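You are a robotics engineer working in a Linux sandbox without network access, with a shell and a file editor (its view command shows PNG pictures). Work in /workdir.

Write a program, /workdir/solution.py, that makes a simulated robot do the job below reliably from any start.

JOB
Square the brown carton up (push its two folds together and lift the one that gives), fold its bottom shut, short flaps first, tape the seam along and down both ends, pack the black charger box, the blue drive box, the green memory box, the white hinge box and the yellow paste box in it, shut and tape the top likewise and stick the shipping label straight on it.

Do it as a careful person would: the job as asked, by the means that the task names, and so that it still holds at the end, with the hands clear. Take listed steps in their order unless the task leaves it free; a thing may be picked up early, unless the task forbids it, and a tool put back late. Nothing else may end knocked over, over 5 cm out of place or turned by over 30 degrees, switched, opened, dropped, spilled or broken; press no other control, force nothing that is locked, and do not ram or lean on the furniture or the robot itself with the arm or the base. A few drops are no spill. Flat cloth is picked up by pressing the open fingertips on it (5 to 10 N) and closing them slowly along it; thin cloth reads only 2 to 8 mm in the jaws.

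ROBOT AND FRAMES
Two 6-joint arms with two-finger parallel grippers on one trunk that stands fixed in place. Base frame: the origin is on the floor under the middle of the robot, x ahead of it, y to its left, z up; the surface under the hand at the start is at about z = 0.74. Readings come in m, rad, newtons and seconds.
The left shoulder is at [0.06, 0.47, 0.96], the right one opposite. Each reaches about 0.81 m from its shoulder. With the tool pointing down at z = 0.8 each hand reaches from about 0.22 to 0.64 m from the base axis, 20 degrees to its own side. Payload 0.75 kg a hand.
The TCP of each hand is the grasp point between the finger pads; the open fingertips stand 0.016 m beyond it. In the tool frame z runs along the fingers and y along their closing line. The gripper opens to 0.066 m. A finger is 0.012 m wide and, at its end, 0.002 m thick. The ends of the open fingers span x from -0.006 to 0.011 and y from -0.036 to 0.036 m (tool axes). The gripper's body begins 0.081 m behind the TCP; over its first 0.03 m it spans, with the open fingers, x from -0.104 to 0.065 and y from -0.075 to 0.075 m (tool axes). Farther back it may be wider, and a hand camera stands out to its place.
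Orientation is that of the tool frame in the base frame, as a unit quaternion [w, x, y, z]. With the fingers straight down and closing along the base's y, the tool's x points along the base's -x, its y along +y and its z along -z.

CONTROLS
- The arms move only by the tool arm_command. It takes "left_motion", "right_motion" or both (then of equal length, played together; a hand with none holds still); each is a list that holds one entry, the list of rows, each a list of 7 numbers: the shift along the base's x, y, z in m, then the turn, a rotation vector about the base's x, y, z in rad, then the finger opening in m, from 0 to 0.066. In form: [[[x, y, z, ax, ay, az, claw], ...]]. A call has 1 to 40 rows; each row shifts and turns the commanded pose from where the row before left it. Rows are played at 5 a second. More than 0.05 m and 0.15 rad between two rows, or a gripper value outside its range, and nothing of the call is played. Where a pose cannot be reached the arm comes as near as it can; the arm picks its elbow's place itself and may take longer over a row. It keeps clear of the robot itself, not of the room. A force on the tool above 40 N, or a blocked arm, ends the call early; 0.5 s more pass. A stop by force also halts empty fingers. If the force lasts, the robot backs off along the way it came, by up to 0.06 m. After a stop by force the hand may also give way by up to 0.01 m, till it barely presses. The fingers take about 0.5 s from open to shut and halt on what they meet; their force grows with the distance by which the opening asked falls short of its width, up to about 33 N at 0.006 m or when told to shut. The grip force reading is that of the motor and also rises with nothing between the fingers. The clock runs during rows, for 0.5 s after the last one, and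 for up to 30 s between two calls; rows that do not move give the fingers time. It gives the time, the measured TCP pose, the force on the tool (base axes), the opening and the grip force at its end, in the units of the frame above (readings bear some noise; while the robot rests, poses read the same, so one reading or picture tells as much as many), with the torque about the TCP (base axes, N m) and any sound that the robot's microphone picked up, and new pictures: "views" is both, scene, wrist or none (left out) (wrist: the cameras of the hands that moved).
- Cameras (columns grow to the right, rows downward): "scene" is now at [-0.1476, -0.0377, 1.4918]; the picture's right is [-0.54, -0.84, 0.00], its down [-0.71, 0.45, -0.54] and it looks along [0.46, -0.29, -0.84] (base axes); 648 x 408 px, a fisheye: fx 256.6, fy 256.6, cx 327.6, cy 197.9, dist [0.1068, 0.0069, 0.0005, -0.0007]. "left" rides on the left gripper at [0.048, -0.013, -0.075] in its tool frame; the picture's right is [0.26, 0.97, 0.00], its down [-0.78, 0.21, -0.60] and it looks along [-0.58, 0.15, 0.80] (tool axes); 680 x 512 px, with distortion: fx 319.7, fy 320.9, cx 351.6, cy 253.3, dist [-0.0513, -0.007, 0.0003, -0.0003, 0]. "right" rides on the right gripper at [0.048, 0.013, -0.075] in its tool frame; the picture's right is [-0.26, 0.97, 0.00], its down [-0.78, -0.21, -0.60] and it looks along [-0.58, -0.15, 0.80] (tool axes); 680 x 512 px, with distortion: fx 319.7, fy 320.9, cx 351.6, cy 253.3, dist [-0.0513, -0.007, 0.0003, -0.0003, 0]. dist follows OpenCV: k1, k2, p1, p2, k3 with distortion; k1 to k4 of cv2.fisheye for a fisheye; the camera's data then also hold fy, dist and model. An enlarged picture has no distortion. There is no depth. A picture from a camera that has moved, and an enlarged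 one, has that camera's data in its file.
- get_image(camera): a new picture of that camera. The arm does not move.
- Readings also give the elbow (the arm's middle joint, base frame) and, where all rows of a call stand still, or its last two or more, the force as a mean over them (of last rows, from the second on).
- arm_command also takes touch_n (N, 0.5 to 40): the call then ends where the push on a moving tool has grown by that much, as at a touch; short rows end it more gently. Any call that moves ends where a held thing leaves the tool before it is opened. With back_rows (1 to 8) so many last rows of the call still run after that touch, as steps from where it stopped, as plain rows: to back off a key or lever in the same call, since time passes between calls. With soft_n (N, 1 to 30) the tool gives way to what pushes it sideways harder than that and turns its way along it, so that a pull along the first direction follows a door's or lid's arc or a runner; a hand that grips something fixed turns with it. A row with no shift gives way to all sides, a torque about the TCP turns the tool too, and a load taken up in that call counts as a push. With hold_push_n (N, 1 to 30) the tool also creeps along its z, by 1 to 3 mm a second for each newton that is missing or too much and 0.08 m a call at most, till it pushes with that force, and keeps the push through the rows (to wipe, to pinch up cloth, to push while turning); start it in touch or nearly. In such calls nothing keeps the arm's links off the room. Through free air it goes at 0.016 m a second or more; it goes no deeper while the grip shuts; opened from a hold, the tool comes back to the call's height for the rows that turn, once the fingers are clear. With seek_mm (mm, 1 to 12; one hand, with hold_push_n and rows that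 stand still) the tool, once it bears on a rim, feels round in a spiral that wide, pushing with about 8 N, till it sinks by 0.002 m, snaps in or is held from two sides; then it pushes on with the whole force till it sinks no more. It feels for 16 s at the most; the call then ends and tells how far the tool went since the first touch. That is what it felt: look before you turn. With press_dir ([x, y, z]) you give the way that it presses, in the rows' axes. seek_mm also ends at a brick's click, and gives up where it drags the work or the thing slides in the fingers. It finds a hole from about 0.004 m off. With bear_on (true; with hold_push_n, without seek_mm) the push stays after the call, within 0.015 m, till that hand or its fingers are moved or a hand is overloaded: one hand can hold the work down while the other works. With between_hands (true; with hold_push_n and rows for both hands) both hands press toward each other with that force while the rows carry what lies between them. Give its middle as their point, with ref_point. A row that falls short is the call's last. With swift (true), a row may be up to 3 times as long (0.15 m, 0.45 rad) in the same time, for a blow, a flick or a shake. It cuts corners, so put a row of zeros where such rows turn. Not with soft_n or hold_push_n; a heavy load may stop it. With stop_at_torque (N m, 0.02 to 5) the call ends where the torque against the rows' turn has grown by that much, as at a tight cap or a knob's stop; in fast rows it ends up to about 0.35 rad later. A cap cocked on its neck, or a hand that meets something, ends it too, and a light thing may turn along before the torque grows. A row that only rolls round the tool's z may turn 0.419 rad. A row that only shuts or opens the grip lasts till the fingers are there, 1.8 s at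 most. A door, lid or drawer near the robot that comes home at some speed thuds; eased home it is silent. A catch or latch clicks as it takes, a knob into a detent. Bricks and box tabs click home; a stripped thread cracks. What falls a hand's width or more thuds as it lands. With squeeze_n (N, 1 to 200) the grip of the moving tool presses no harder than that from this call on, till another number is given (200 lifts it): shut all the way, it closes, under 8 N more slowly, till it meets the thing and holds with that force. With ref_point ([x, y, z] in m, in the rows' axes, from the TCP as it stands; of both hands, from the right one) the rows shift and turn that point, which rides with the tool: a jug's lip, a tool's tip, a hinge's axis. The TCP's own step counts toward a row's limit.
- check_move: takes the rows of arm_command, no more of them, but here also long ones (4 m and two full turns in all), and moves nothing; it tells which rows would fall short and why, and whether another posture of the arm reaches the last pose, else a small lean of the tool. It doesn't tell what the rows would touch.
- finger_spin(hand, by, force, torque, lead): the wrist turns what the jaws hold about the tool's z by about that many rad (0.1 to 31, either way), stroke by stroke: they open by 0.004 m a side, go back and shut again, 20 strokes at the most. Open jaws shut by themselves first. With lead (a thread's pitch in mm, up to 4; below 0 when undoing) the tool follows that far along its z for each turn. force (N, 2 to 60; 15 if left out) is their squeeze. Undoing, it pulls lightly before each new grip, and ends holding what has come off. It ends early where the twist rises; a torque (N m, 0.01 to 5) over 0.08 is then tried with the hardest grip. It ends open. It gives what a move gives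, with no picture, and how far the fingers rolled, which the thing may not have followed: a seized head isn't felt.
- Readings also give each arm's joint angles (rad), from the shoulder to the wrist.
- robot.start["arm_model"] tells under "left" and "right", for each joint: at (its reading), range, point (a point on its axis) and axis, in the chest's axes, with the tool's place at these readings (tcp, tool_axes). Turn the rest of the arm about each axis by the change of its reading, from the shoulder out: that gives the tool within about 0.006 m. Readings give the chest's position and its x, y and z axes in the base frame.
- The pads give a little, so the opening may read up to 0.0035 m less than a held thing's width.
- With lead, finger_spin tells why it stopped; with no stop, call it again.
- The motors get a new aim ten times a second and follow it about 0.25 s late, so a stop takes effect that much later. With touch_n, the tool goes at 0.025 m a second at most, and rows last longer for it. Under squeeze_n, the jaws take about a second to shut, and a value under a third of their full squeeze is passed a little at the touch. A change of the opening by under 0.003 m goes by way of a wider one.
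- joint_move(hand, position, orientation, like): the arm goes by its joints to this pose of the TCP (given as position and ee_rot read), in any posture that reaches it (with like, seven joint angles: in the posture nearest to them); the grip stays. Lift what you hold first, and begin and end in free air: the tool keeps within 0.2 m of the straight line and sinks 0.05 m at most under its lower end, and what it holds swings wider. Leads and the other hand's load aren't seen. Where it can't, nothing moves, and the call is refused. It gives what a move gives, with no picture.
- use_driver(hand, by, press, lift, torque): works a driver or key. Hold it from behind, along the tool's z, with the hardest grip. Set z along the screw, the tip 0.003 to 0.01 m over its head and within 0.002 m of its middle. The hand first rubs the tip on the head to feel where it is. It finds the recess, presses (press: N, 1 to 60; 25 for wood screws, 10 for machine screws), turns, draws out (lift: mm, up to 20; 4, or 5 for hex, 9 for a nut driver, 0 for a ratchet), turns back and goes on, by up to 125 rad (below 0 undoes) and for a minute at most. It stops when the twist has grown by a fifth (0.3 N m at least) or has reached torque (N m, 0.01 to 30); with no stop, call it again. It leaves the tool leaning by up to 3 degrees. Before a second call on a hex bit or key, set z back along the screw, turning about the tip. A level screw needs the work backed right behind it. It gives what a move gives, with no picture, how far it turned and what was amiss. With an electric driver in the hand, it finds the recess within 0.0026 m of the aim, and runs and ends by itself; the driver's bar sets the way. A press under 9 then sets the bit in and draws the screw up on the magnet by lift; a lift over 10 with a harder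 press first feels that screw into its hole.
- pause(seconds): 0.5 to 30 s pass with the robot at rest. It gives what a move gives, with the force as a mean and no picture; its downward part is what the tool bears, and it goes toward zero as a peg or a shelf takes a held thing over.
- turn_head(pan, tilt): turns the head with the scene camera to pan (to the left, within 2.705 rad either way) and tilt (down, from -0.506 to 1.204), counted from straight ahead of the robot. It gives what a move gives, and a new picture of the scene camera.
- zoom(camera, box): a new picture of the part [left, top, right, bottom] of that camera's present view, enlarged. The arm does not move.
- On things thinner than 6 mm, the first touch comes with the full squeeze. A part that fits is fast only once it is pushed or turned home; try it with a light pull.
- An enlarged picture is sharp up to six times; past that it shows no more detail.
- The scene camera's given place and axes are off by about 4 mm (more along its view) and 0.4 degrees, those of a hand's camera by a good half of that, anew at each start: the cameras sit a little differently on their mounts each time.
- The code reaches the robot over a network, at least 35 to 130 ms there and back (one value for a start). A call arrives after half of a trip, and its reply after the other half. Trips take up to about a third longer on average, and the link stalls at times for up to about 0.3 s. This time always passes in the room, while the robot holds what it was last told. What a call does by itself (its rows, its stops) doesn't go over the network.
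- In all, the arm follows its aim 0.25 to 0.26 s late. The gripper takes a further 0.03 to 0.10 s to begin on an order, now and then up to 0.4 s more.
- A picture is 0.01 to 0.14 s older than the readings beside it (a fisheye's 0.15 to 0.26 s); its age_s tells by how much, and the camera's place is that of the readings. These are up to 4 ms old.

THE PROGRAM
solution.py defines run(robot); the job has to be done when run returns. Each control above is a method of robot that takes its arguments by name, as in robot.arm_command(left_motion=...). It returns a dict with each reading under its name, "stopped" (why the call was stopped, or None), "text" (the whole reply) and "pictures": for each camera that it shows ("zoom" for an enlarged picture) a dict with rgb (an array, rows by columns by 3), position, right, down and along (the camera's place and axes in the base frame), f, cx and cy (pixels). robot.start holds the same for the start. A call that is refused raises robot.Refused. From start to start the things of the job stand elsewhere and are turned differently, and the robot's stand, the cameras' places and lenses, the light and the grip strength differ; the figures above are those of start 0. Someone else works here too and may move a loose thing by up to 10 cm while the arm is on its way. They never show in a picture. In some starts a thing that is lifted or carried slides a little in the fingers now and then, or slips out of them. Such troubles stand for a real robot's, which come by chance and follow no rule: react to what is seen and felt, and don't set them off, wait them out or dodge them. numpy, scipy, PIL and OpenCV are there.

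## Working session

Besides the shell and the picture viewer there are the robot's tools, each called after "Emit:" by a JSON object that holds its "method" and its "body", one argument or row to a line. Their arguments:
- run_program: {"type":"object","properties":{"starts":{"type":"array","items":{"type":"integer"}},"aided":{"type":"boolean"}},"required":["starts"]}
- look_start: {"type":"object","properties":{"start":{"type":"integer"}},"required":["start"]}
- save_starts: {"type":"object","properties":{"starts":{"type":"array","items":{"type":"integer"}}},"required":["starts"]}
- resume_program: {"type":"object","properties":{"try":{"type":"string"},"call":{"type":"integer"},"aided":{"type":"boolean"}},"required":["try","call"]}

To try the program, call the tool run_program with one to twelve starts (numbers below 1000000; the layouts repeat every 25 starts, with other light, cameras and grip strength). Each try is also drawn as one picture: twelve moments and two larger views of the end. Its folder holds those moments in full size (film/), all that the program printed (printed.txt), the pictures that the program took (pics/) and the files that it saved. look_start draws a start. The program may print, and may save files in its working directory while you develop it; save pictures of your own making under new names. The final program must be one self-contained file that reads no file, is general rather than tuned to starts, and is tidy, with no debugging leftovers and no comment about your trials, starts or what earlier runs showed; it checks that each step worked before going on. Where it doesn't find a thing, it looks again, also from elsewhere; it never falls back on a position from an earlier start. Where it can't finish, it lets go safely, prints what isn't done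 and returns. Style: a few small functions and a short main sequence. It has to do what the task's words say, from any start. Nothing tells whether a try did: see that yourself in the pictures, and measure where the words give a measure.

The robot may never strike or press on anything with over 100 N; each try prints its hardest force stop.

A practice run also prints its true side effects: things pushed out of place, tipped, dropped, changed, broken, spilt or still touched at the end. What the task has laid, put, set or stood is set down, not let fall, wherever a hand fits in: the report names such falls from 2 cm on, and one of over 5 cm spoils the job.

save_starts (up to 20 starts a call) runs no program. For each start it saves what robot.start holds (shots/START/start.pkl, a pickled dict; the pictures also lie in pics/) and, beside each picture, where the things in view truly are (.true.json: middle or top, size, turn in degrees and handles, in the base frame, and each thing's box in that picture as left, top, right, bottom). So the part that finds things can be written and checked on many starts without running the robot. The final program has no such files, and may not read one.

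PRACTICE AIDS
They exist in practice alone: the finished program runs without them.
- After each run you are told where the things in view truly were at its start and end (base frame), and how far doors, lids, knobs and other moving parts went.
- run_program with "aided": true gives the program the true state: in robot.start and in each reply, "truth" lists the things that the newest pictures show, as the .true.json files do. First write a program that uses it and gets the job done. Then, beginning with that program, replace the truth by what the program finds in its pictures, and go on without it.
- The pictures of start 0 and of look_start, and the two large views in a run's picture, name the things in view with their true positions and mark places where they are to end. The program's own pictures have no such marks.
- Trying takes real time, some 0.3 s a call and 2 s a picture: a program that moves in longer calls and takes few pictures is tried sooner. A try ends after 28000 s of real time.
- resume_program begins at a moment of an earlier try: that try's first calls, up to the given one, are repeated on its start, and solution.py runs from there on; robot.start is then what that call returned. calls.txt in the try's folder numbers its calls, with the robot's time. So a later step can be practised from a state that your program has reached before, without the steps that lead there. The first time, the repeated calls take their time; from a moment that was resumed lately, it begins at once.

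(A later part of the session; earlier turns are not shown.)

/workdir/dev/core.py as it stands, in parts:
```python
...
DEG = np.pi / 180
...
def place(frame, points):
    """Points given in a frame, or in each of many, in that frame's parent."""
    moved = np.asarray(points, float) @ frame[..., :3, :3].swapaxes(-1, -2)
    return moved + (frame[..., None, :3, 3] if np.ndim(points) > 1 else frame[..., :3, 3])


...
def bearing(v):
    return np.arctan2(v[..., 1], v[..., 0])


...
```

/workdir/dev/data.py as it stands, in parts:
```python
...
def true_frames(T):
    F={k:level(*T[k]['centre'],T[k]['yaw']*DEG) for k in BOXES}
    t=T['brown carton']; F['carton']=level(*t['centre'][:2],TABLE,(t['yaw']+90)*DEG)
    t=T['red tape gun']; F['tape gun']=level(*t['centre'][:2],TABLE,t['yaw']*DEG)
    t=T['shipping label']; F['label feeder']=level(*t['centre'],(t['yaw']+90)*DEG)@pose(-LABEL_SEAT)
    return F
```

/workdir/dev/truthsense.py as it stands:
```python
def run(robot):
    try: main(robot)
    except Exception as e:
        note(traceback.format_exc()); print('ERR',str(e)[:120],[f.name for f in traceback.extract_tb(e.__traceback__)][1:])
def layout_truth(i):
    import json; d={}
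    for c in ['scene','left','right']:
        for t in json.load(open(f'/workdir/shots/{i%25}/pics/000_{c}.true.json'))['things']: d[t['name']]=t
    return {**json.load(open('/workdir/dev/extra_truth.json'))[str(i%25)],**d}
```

```bash
cd /workdir && cat dev/dv.py dev/data.py; cat tmp/v9.py; ls runs | tail -60 | tr '\n' ' '; df -h /workdir | tail -1
```

```text
"""offline helpers: from dv import *"""
import sys,glob,json,pickle,builtins,os,types
_src=open('/workdir/dev/core.py').read()+open('/workdir/dev/harness.py').read()+open('/workdir/dev/truthsense.py').read()
exec(compile(_src,'core','exec'),globals())
def note(*a): print(*[round(x,4) if isinstance(x,float) else x for x in a])
def keep(*a): pass
def ld(pat):
    f=sorted(glob.glob('/workdir/runs/'+pat)); return thaw(f[-1])
def draw(v,pts,col=(255,0,255),im=None,closed=True):
    im=v.rgb.copy() if im is None else im
    cv2.polylines(im,[np.round(v.pixels(np.array(pts))*16).astype(np.int32)],closed,col,1,cv2.LINE_AA,4); return im
def save(name,im,sc=1): cv2.imwrite('/workdir/tmp/%s.png'%name,cv2.resize(im,None,fx=sc,fy=sc,interpolation=cv2.INTER_CUBIC if sc>=1 else cv2.INTER_AREA)[...,::-1] if im.ndim==3 else cv2.resize(im,None,fx=sc,fy=sc))
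def tile(ims,cols):
    H=max(i.shape[0] for i in ims); W=max(i.shape[1] for i in ims); M=np.zeros((-(-len(ims)//cols)*H,cols*W,3),np.uint8)
    for k,i in enumerate(ims): M[k//cols*H:k//cols*H+i.shape[0],k%cols*W:k%cols*W+i.shape[1]]=i if i.ndim==3 else i[...,None]
    return M
def truth0(i):
    d={}
    for c in ['scene','left','right']:
        for t in json.load(open(f'/workdir/shots/{i%25}/pics/000_{c}.true.json'))['things']: d[t['name']]=t
    return d
def topface(t):
    return place(pose(t['centre'],turn(Z*t['yaw']*DEG)),np.array([[1,1,1],[1,-1,1],[-1,-1,1],[-1,1,1]])*np.array(t['size'])/2)
def tri(obs):
    A=np.zeros((3,3)); b=np.zeros(3)
    for v,u in obs:
        r=v.rays(np.array(u,float)); M=np.eye(3)-np.outer(r,r); A+=M; b+=M@v.eye
    p=np.linalg.solve(A,b); return p,[float(np.round(np.linalg.norm(v.pixels(p)-u),1)) for v,u in obs]
def ortho(v,F,xr,yr,z,res=0.0005):
    xs=np.arange(*xr,res); ys=np.arange(yr[1],yr[0],-res)
    return v.sample(place(F,np.stack([*np.meshgrid(xs,ys),np.full((len(ys),len(xs)),z)],-1)))
def scatter(x,y,xr,yr,c=None,size=(560,420),grid=(0.1,0.1)):
    W,H=size; im=np.full((H,W,3),255,np.uint8); u=(np.array(x)-xr[0])/(xr[1]-xr[0])*W; v=H-(np.array(y)-yr[0])/(yr[1]-yr[0])*H
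    for g in np.arange(np.ceil(xr[0]/grid[0])*grid[0],xr[1],grid[0]): k=int((g-xr[0])/(xr[1]-xr[0])*W); cv2.line(im,(k,0),(k,H),(220,220,220)); cv2.putText(im,'%.3g'%round(g,5),(k,H-4),0,0.35,(0,0,0))
    for g in np.arange(np.ceil(yr[0]/grid[1])*grid[1],yr[1],grid[1]): k=int(H-(g-yr[0])/(yr[1]-yr[0])*H); cv2.line(im,(0,k),(W,k),(220,220,220)); cv2.putText(im,'%.3g'%round(g,5),(2,k),0,0.35,(0,0,0))
    cols=cv2.applyColorMap((np.clip(np.zeros(len(u)) if c is None else c,0,1)*255).astype(np.uint8)[:,None],cv2.COLORMAP_JET)[:,0,::-1]
    for a,b,k in zip(u,v,cols): cv2.circle(im,(int(np.clip(a,-9,W+9)),int(np.clip(b,-9,H+9))),1,tuple(map(int,k)),-1)
    return im
def pic(path,rig=None):
    d=json.load(open(path[:-4]+'.json')); d['rgb']=cv2.imread(path)[...,::-1]; v=View(d)
    if rig is not None and 'zoom' in path: v.pose=v.told@pose(rig.head_errors[:3],turn(rig.head_errors[3:]))
    return v
def wire(v,s,col=(255,0,255),im=None):
    c=s.corners; im=v.rgb.copy() if im is None else im
    for a,b in itertools.combinations(range(8),2):
        if bin(a^b).count('1')==1: draw(v,np.linspace(c[a],c[b],8),col,im,False)
    return im
"""dataset access: from data import *"""
import sys; sys.path.insert(0,'/workdir/dev')
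from dv import *
STARTS=[i for i in range(25) if i!=19]
def dataset(i):
    d=glob.glob(f'/workdir/runs/06[78]_start{i}')[0]
    rig=thaw(d+'/ck_47.pkl'); cal=thaw(glob.glob(d+'/*_calibration.pkl')[0]); sur=thaw(d+'/047_survey.pkl')
    rig.left.errors,rig.right.errors,rig.head_errors=np.split(pickle.load(open('/workdir/dev/newerr.pkl','rb'))[i],[22,44])
    for v in cal+sur:
        if v.arm:
            v.arm=rig.left if v.arm.side>0 else rig.right; v.pose=v.arm.camera_pose(v,v.arm.errors)
        else: v.pose=v.told@pose(rig.head_errors[:3],turn(rig.head_errors[3:]))
    T={**layout_truth(i),**json.load(open(d+'/truth.json'))}
    return rig,cal,sur,T
def virtual(views,pts,size=648):
    """a synthetic scene zoom from tiles that share one eye"""
    eye=views[0].eye; r=unit(np.array(pts)-eye); al=unit(r.mean(0)); right=unit(np.cross(al,Z)); down=np.cross(al,right)
    q=np.c_[r@right,r@down]/(r@al)[:,None]; f=size/2/np.abs(q).max()
    v=View(dict(rgb=np.zeros((size,size,3),np.uint8),f=f,cx=size/2-.5,cy=size/2-.5,right=right,down=down,along=al,position=eye))
    P=eye+v.rays(np.stack(np.meshgrid(np.arange(size),np.arange(size)),-1).astype(float))
    for t in views[::-1]:
        m=t.shows(P); s=t.focal[0]/f; im=cv2.GaussianBlur(t.rgb,(0,0),0.4*s) if s>1.3 else t.rgb
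        v.rgb[m]=t.sample(P,im)[m]
    v.balance=views[0].balance; v.arm=None
    return v
def balance(views):
    P=lattice([.25,-.5,TABLE],[.65,.25,TABLE],(20,30,1))
    for v in views: v.balance=0; v.blind=[]; v.__dict__.pop('tones',None)
    t=np.vstack([v.tones_at(v.pixels(P)[None])[0] for v in views]); t=t[tinted(t,(3.5,.08,.15),(5.5,.35,.5))>.5]; b=np.median(t,0)
    for v in views: v.balance=b; del v.tones
    return b
def show(v,look,frame,col=(255,0,255),im=None):
    im=v.rgb.copy() if im is None else im; eye=place(inverse(frame),v.eye)
    seen=~np.any([s.hides(eye,look.edges[:,0]) for s in look.solids],0)
    for u in v.pixels(place(frame,look.edges[seen,0])):
        if np.abs(u).max()<5000: cv2.circle(im,tuple(int(x) for x in np.round(u*16)),14,col,-1,cv2.LINE_AA,4)
    return im
BLIND=np.vstack([FINGER*[1.15,1.15,1],lattice([-.03,-.004,-.062],[.03,.03,-.062],(2,2,1))])
def prepared(i):
    rig,cal,sur,T=dataset(i); b=balance(sur)
    for v in cal:
        if not v.arm: v.balance=b; v.blind=[]
    for a in rig.arms:
        vs=[v for v in cal if v.arm is a]; balance(vs)
        for v in vs:
            tool=v.pose@inverse(v.seat); v.blind=[place(tool,(BLIND+OPEN/2*Y)*[1,s,1]) for s in (1,-1)]
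    return rig,cal,sur,T

def fake(i):
    """a rig whose head zooms are made from the dataset's tiles"""
    rig,cal,sur,T=prepared(i); rig.balance=collections.defaultdict(float,head=sur[0].balance); rig.head_errors=np.zeros(6)
    def call(control,**k):
        v=virtual(sur,rig._pts); P=v.pose
        return {'pictures':{'zoom':dict(rgb=v.rgb,f=v.focal[0],cx=v.centre[0],cy=v.centre[1],position=P[:3,3],right=P[:3,0],down=P[:3,1],along=P[:3,2])}}
    def survey(pts): rig._pts=pts; return Rig.survey(rig,pts)
    rig.call=call; rig.survey=survey
    return rig,cal,T
def true_frames(T):
    F={k:level(*T[k]['centre'],T[k]['yaw']*DEG) for k in BOXES}
    t=T['brown carton']; F['carton']=level(*t['centre'][:2],TABLE,(t['yaw']+90)*DEG)
    t=T['red tape gun']; F['tape gun']=level(*t['centre'][:2],TABLE,t['yaw']*DEG)
    t=T['shipping label']; F['label feeder']=level(*t['centre'],(t['yaw']+90)*DEG)@pose(-LABEL_SEAT)
    return F
import sys; sys.path.insert(0,'/workdir/dev')
from data import *
import dv
for i in map(int,sys.argv[1:]):
    L=[]; dv.note=lambda *a:L.append(a)
    rig,cal,T=fake(i); t0=time.time(); view,H=scan(rig); F=true_frames(T); out=[]
    for a in L:
        g=gap(F[a[1]],rig.world[a[1]].frame); out.append('%s%3.0f%3.0f%3.0f %.0f %.0f'%(a[1][:2],g[0]*1000,g[1]*1000,wrap(g[5],np.pi)/DEG,a[3]*100,a[4]*100))
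    print(i,'|'.join(out),np.round(rig.zone[0],2),'%.0fs'%(time.time()-t0),flush=True)
    im=view.rgb.copy()
    for k in F: im=show(view,rig.world[k].look,rig.world[k].frame,im=im)
    h=cv2.resize(H,None,fx=6,fy=6,interpolation=0)[:im.shape[0],:im.shape[1]]; im[...,2]=np.where(h>0,np.clip(150+h*400,0,255),im[...,2]); im[...,0]=np.where(h>0.05,0,im[...,0])
    save('scan%d'%i,np.ascontiguousarray(im[::-1,::-1]),0.6)
    pickle.dump(freeze(({k:v for k,v in rig.world.items()},rig.zone)),open(f'/workdir/tmp/world{i}.pkl','wb'))
031_start19 032_start19 033_start19 034_start19 035_start19 036_start19 037_start19 038_start19 039_start19 040_start19 041_start19 042_start19 043_start19 044_start19 045_start19 046_start19 047_start19 048_start19 049_start19 050_start19 051_start19 052_start19 053_start19 054_start19 055_start19 056_start19 057_start19 058_start19 059_start19 060_start19 061_start19 062_start19 063_start19 064_start19 065_start19 066_start19 067_start0 067_start1 067_start10 067_start11 067_start2 067_start3 067_start4 067_start5 067_start6 067_start7 067_start8 067_start9 068_start12 068_start13 068_start14 068_start15 068_start16 068_start17 068_start18 068_start20 068_start21 068_start22 068_start23 068_start24 /dev/vda        252G  4.5G   77G   6% /
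```

```bash
cd /workdir && awk '/^def run\(robot\)/{f=1} f' runs/066_start19/solution.py | head -120; ls runs/066_start19 | head -30
```

```text
def run(robot):
    try: main(robot)
    except Exception as e:
        note(traceback.format_exc()); print('ERR',str(e)[:120],[f.name for f in traceback.extract_tb(e.__traceback__)][1:])
def probe(rig,c,tag='',pic=False):
    R=rig.right; g=R.pose@inverse(R.hold); pts=np.vstack([block(place(g,[0.08,-0.02,0.03]),[0.09,0.09,0.09]),block(c.lid[:3,3],[0.1,0.1,0.02])])
    v=rig.survey(pts)
    if pic: cv2.imwrite('s%03d_%s.png' % (rig.calls, tag), v.rgb[:, :, ::-1])
    global note; n=note; note=lambda *a:0
    try:
        G=truegun(rig,g@pose(ROLLER)); B,_=truebox(rig)
    except Exception: return
    finally: note=n
    y=unit(B[:3,0]*[1,1,0]); y*=np.sign(y@c.spot[:3,1]); lid=level(B[0,3],B[1,3],B[2,3]+BODY[2],bearing(y)-np.pi/2)
    want=inverse(c.lid)@R.goal@inverse(R.hold)@pose(ROLLER); rel=inverse(lid)@G; M=rel[:3,:3]@np.c_[-Z,-Y,-X].T
    note('PROBE',tag,'want',np.round(want[1:3,3]*1000),'true',np.round(rel[:3,3]*1000),'rot',np.round(turn_vector(M)/DEG),'slip',np.round((inverse(c.lid)@lid)[:3,3]*1000),'F',np.round(-c.lid[:3,:3].T@R.force),'w%.1f'%(R.width*1000),'T%.2f'%(getattr(rig,'torque',Z)@c.lid[:3,0]),rig.heard.replace('heard: ',' ')[-30:])
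def add_zone(rig,T):
    t=T['brown carton']; f=pose(np.r_[t['centre'][:2],TABLE],turn(Z*(t['yaw']+90)*DEG))
    pts=[place(f,[[-.1415,.12,0],[.1415,.12,0],[.1415,-.3,0],[-.1415,-.3,0]])]+[s.corners for k,s in rig.world.items() if k in BOXES or k=='label feeder']
    P=np.vstack(pts)[:,:2]; rig.zone=np.array([P.min(0),P.max(0)]); rig.zone[0,1]-=0.05; rig.zone[1,1]+=0.12; g=rig.world['gun'].frame[:3,3] if 'gun' in rig.world else rig.gun_home.frame[:3,3]; rig.world['tray']=Solid(pose([g[0]-0.05,g[1]+1.05,TABLE]),[0.13,0.2,0.025])
def find_box(rig,name):
    b=rig.world[name]; snap(rig,name[:4],block(b.middle,[0.1,0.1,0.05])); t=rig.truth[name]
    if name not in rig.fresh: note('not seen',name); return
    new=pose(t['centre'],turn(Z*t['yaw']*DEG)); g=gap(b.frame,new); note('box off',name,g[:3]*1000,wrap(g[5],np.pi)/DEG); b.frame=new
def find_label(rig):
    t=rig.truth['shipping label']; return level(*t['centre'],(t['yaw']+90)*DEG)


def main(robot):
    rig=restore(robot,'064_start19',293); L,R=rig.arms; c=rig.world['carton']
    g=label_grasp(25,1); L.opening=0
    L.carry(place(inverse(g)@turned(np.eye(4),28*DEG*Y,place(g,TIP*Z)),block(0,[.06,.045,0])),0); snap(rig,'held',arm=L)
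    p=plan_lay(rig,c,g); rig.enter(p); L.carry(); B=block(c.lid[:3,3]+.03*Z,[.1,.12,.04])
    def sn(n):
        snap(rig,n,B); t=getattr(rig,'fresh',{}).get('shipping label'); note('LABEL',t and (place(inverse(label_place(c)),t['centre'])*1000,t['yaw']+90-bearing(label_place(c)[:3,0])/DEG,t['tilt'],t['size']))
    sn('over'); checkpoint(rig,'over')
    rig.play([p],np.s_[1:3],speed=.03); sn('touch')
    rig.play([p],np.s_[3:6],speed=.03); sn('laid'); snap(rig,'laid',arm=L)
    q=plan_rub(rig,c,.04,[(.035,.06,0),(.035,.002,0),(.035,0,5),(.035,0,0),(.035,.05,0)]); rig.enter(q); rig.play([q],np.s_[1:3],speed=.05); sn('pressed'); checkpoint(rig,'pressed')
    rig.move({L:[p.run[6]._replace(opening=.009)]},speed=.01,rest=3); sn('open')
    rig.play([p],np.s_[7:8],speed=.02); sn('out'); rig.play([p],np.s_[8:],speed=.08); rig.play([q],np.s_[3:],speed=.08); park(rig,L,R); sn('free'); checkpoint(rig,'free')
294_held.pkl
296_over.pkl
298_touch.pkl
300_laid.pkl
301_laid.pkl
304_pressed.pkl
306_open.pkl
308_out.pkl
313_free.pkl
calls.txt
ck_296.pkl
ck_304.pkl
ck_313.pkl
film
film.png
log.txt
pics
printed.txt
raw.pkl
s294_held.png
s296_over.png
s298_touch.png
s300_laid.png
s301_laid.png
s304_pressed.png
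s306_open.png
s308_out.png
s313_free.png
solution.py
```

```bash
cd /workdir && cat tmp/t6.py tmp/t2.py; ls runs/067_start8 runs/067_start8/film | head -40
```

```text
import sys; sys.path.insert(0,'/workdir/dev')
import sim
from sim import *
rig=layout(19)
for k in BOXES: rig.world.pop(k,None)
take_hold(rig.right,GUN_HOLD)
base=list(sim.DOWN_THE_END)
for lean in (-57,-64,-72,-80):
    sim.DOWN_THE_END[5:]=[(y,z,lean,a,b) for y,z,_,a,b in base[5:]]
    for tum in (1,3):
        out=[]
        for sp in ((.40,-.2,32),(.43,-.2,32),(.4,-.18,45),(.37,-.22,35),(.38,-.15,35),(.45,-.25,25),(.35,-.25,40)):
            c=Carton(level(sp[0],sp[1],TABLE,sp[2]*DEG),tum); rig.world['carton']=c; LOG.clear()
            ps=list(plan_taping(rig,c)); out.append('/'.join('%.2f'%p.score for p in ps)+' '+LOG[0][5])
        print(lean,tum,*out,sep=' | ')
import sys; sys.path.insert(0,'/workdir/dev')
from sim import *
for i in map(int,sys.argv[1:]):
    rig=layout(i); t=time.time(); best=None
    for x,y,a in sorted(itertools.product(np.arange(.29,.52,.02),np.arange(-.4,-.1,.025),(0,)),key=lambda s:np.hypot(s[0]-.06,s[1]+.5)):
        c=Carton(level(x,y,TABLE,a*DEG)); c.tumbles=3; c.beyond['bottom']=CARD
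        rig.world.pop('carton',None); cor=place(c.spot,lattice(-BODY*[1,1,-.3],BODY*[1,1,.3],(5,7,1)))
        if rig.room(cor,['table']).min()<0.015 or inside_zone(rig,cor).min()<-0.03: continue
        rig.world['carton']=c
        if min(p.score for p in plan_clasp(rig,c,c.spot,0))>0.2: break
    out=[]
    for n in BOXES:
        s=''
        for k in range(5):
            LOG.clear(); step,cnt=next_step(rig,c,n)
            if step is None:
                b=rig.world[n]; s+='FAIL'+str(b.middle[:2])+str(collections.Counter((l[1].split('.')[0][5:],l[2][0],l[5].split('@')[0]) for l in LOG if l[0]=='plan' and l[3]<.12).most_common(3)); break
            s+=('d' if len(step[0])==1 else 'c' if step[1] else 's')+step[0][0].arm.name[0].upper()
            if cnt==1: break
            rig.world[n]=step[1]
        rig.world.pop(n); out.append(s)
    print(i,'%.2f %.2f'%(x,y),*out,'%.0fs'%(time.time()-t),flush=True)
runs/067_start8:
034_calibration.pkl
047_survey.pkl
calls.txt
ck_47.pkl
film
film.png
log.txt
pics
printed.txt
raw.pkl
solution.py
truth.json

runs/067_start8/film:
00_0s.png
01_7s.png
02_7s.png
03_15s.png
04_24s.png
05_32s.png
06_32s.png
07_39s.png
08_41s.png
09_49s.png
10_49s.png
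11_50s.png
```

View /workdir/tmp/scan8.png

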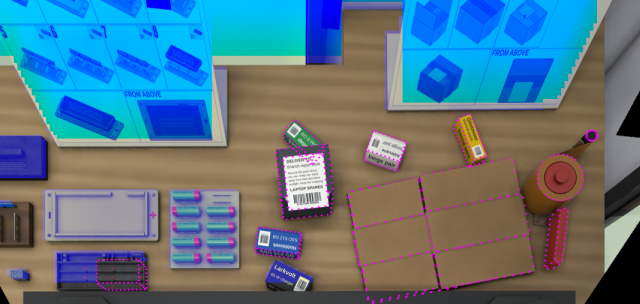

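```bash
cd /workdir
cat > tmp/l1.py <<'E'
import sys; sys.path.insert(0,'/workdir/dev')
from data import *
for i in range(25):
    T=layout_truth(i); F=true_frames(T); c=F['carton']; mid=place(c,[0,-.09,0])
    print(i,np.round(c[:2,3],2),int(bearing(c[:3,0])/DEG),' '.join('%s%.2f'%(k[:3],np.linalg.norm((F[k][:3,3]-c[:3,3])[:2])) for k in F if k!='carton'))
E
python3 tmp/l1.py
```

```text
0 [ 0.42 -0.2 ] 13 blu0.31 gre0.19 bla0.27 whi0.24 yel0.33 tap0.40 lab0.29
1 [ 0.41 -0.28] 0 blu0.21 gre0.26 bla0.29 whi0.23 yel0.26 tap0.44 lab0.30
2 [ 0.41 -0.08] 0 blu0.22 gre0.18 bla0.36 whi0.20 yel0.29 tap0.44 lab0.30
3 [ 0.41 -0.18] 0 blu0.23 gre0.23 bla0.29 whi0.20 yel0.30 tap0.44 lab0.30
4 [ 0.43 -0.25] -4 blu0.22 gre0.24 bla0.36 whi0.27 yel0.30 tap0.40 lab0.36
5 [ 0.34 -0.13] 24 blu0.24 gre0.28 bla0.37 whi0.29 yel0.34 tap0.36 lab0.41
6 [ 0.44 -0.06] -4 blu0.31 gre0.41 bla0.30 whi0.22 yel0.28 tap0.39 lab0.31
7 [ 0.45 -0.02] -9 blu0.26 gre0.26 bla0.22 whi0.24 yel0.34 tap0.45 lab0.30
8 [ 0.35 -0.26] 10 blu0.31 gre0.34 bla0.31 whi0.21 yel0.29 tap0.36 lab0.26
9 [ 0.46 -0.18] 0 blu0.24 gre0.21 bla0.29 whi0.24 yel0.30 tap0.44 lab0.30
10 [ 0.41 -0.18] 19 blu0.28 gre0.25 bla0.22 whi0.27 yel0.30 tap0.39 lab0.27
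11 [ 0.4  -0.08] -3 blu0.19 gre0.23 bla0.30 whi0.22 yel0.26 tap0.39 lab0.30
12 [ 0.42 -0.05] -1 blu0.34 gre0.21 bla0.23 whi0.24 yel0.27 tap0.37 lab0.36
13 [ 0.37 -0.1 ] 4 blu0.33 gre0.23 bla0.20 whi0.23 yel0.30 tap0.39 lab0.32
14 [ 0.34 -0.04] 7 blu0.22 gre0.38 bla0.28 whi0.26 yel0.31 tap0.37 lab0.25
15 [ 0.39 -0.25] 3 blu0.33 gre0.24 bla0.33 whi0.27 yel0.25 tap0.38 lab0.36
16 [ 0.36 -0.25] -9 blu0.22 gre0.26 bla0.32 whi0.24 yel0.24 tap0.38 lab0.35
17 [ 0.38 -0.08] 15 blu0.29 gre0.24 bla0.22 whi0.25 yel0.35 tap0.39 lab0.31
18 [ 0.41 -0.08] 0 blu0.24 gre0.17 bla0.32 whi0.23 yel0.28 tap0.44 lab0.30
19 [ 0.46 -0.02] 0 blu0.30 gre0.23 bla0.28 whi0.22 yel0.32 tap0.44 lab0.30
20 [ 0.41 -0.09] -12 blu0.21 gre0.27 bla0.28 whi0.23 yel0.27 tap0.39 lab0.33
21 [ 0.39 -0.1 ] -5 blu0.32 gre0.24 bla0.23 whi0.22 yel0.32 tap0.41 lab0.32
22 [ 0.47 -0.03] -8 blu0.26 gre0.23 bla0.24 whi0.35 yel0.33 tap0.43 lab0.26
23 [ 0.36 -0.16] -5 blu0.26 gre0.37 bla0.33 whi0.21 yel0.24 tap0.38 lab0.26
24 [ 0.39 -0.16] -28 blu0.23 gre0.22 bla0.29 whi0.20 yel0.34 tap0.46 lab0.23
```

```bash
cd /workdir && python3 - <<'E'
import cv2,numpy as np
ims=[cv2.resize(cv2.imread(f'tmp/scan{i}.png')[60:,130:],None,fx=.66,fy=.66,interpolation=cv2.INTER_AREA) for i in range(25) if i!=19]
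for im,i in zip(ims,[i for i in range(25) if i!=19]): cv2.putText(im,str(i),(3,22),0,.8,(0,0,255),2)
cv2.imwrite('tmp/a.png',np.vstack([np.hstack(ims[k:k+4]) for k in range(0,24,4)]))
E
```

```text
(no output)
```

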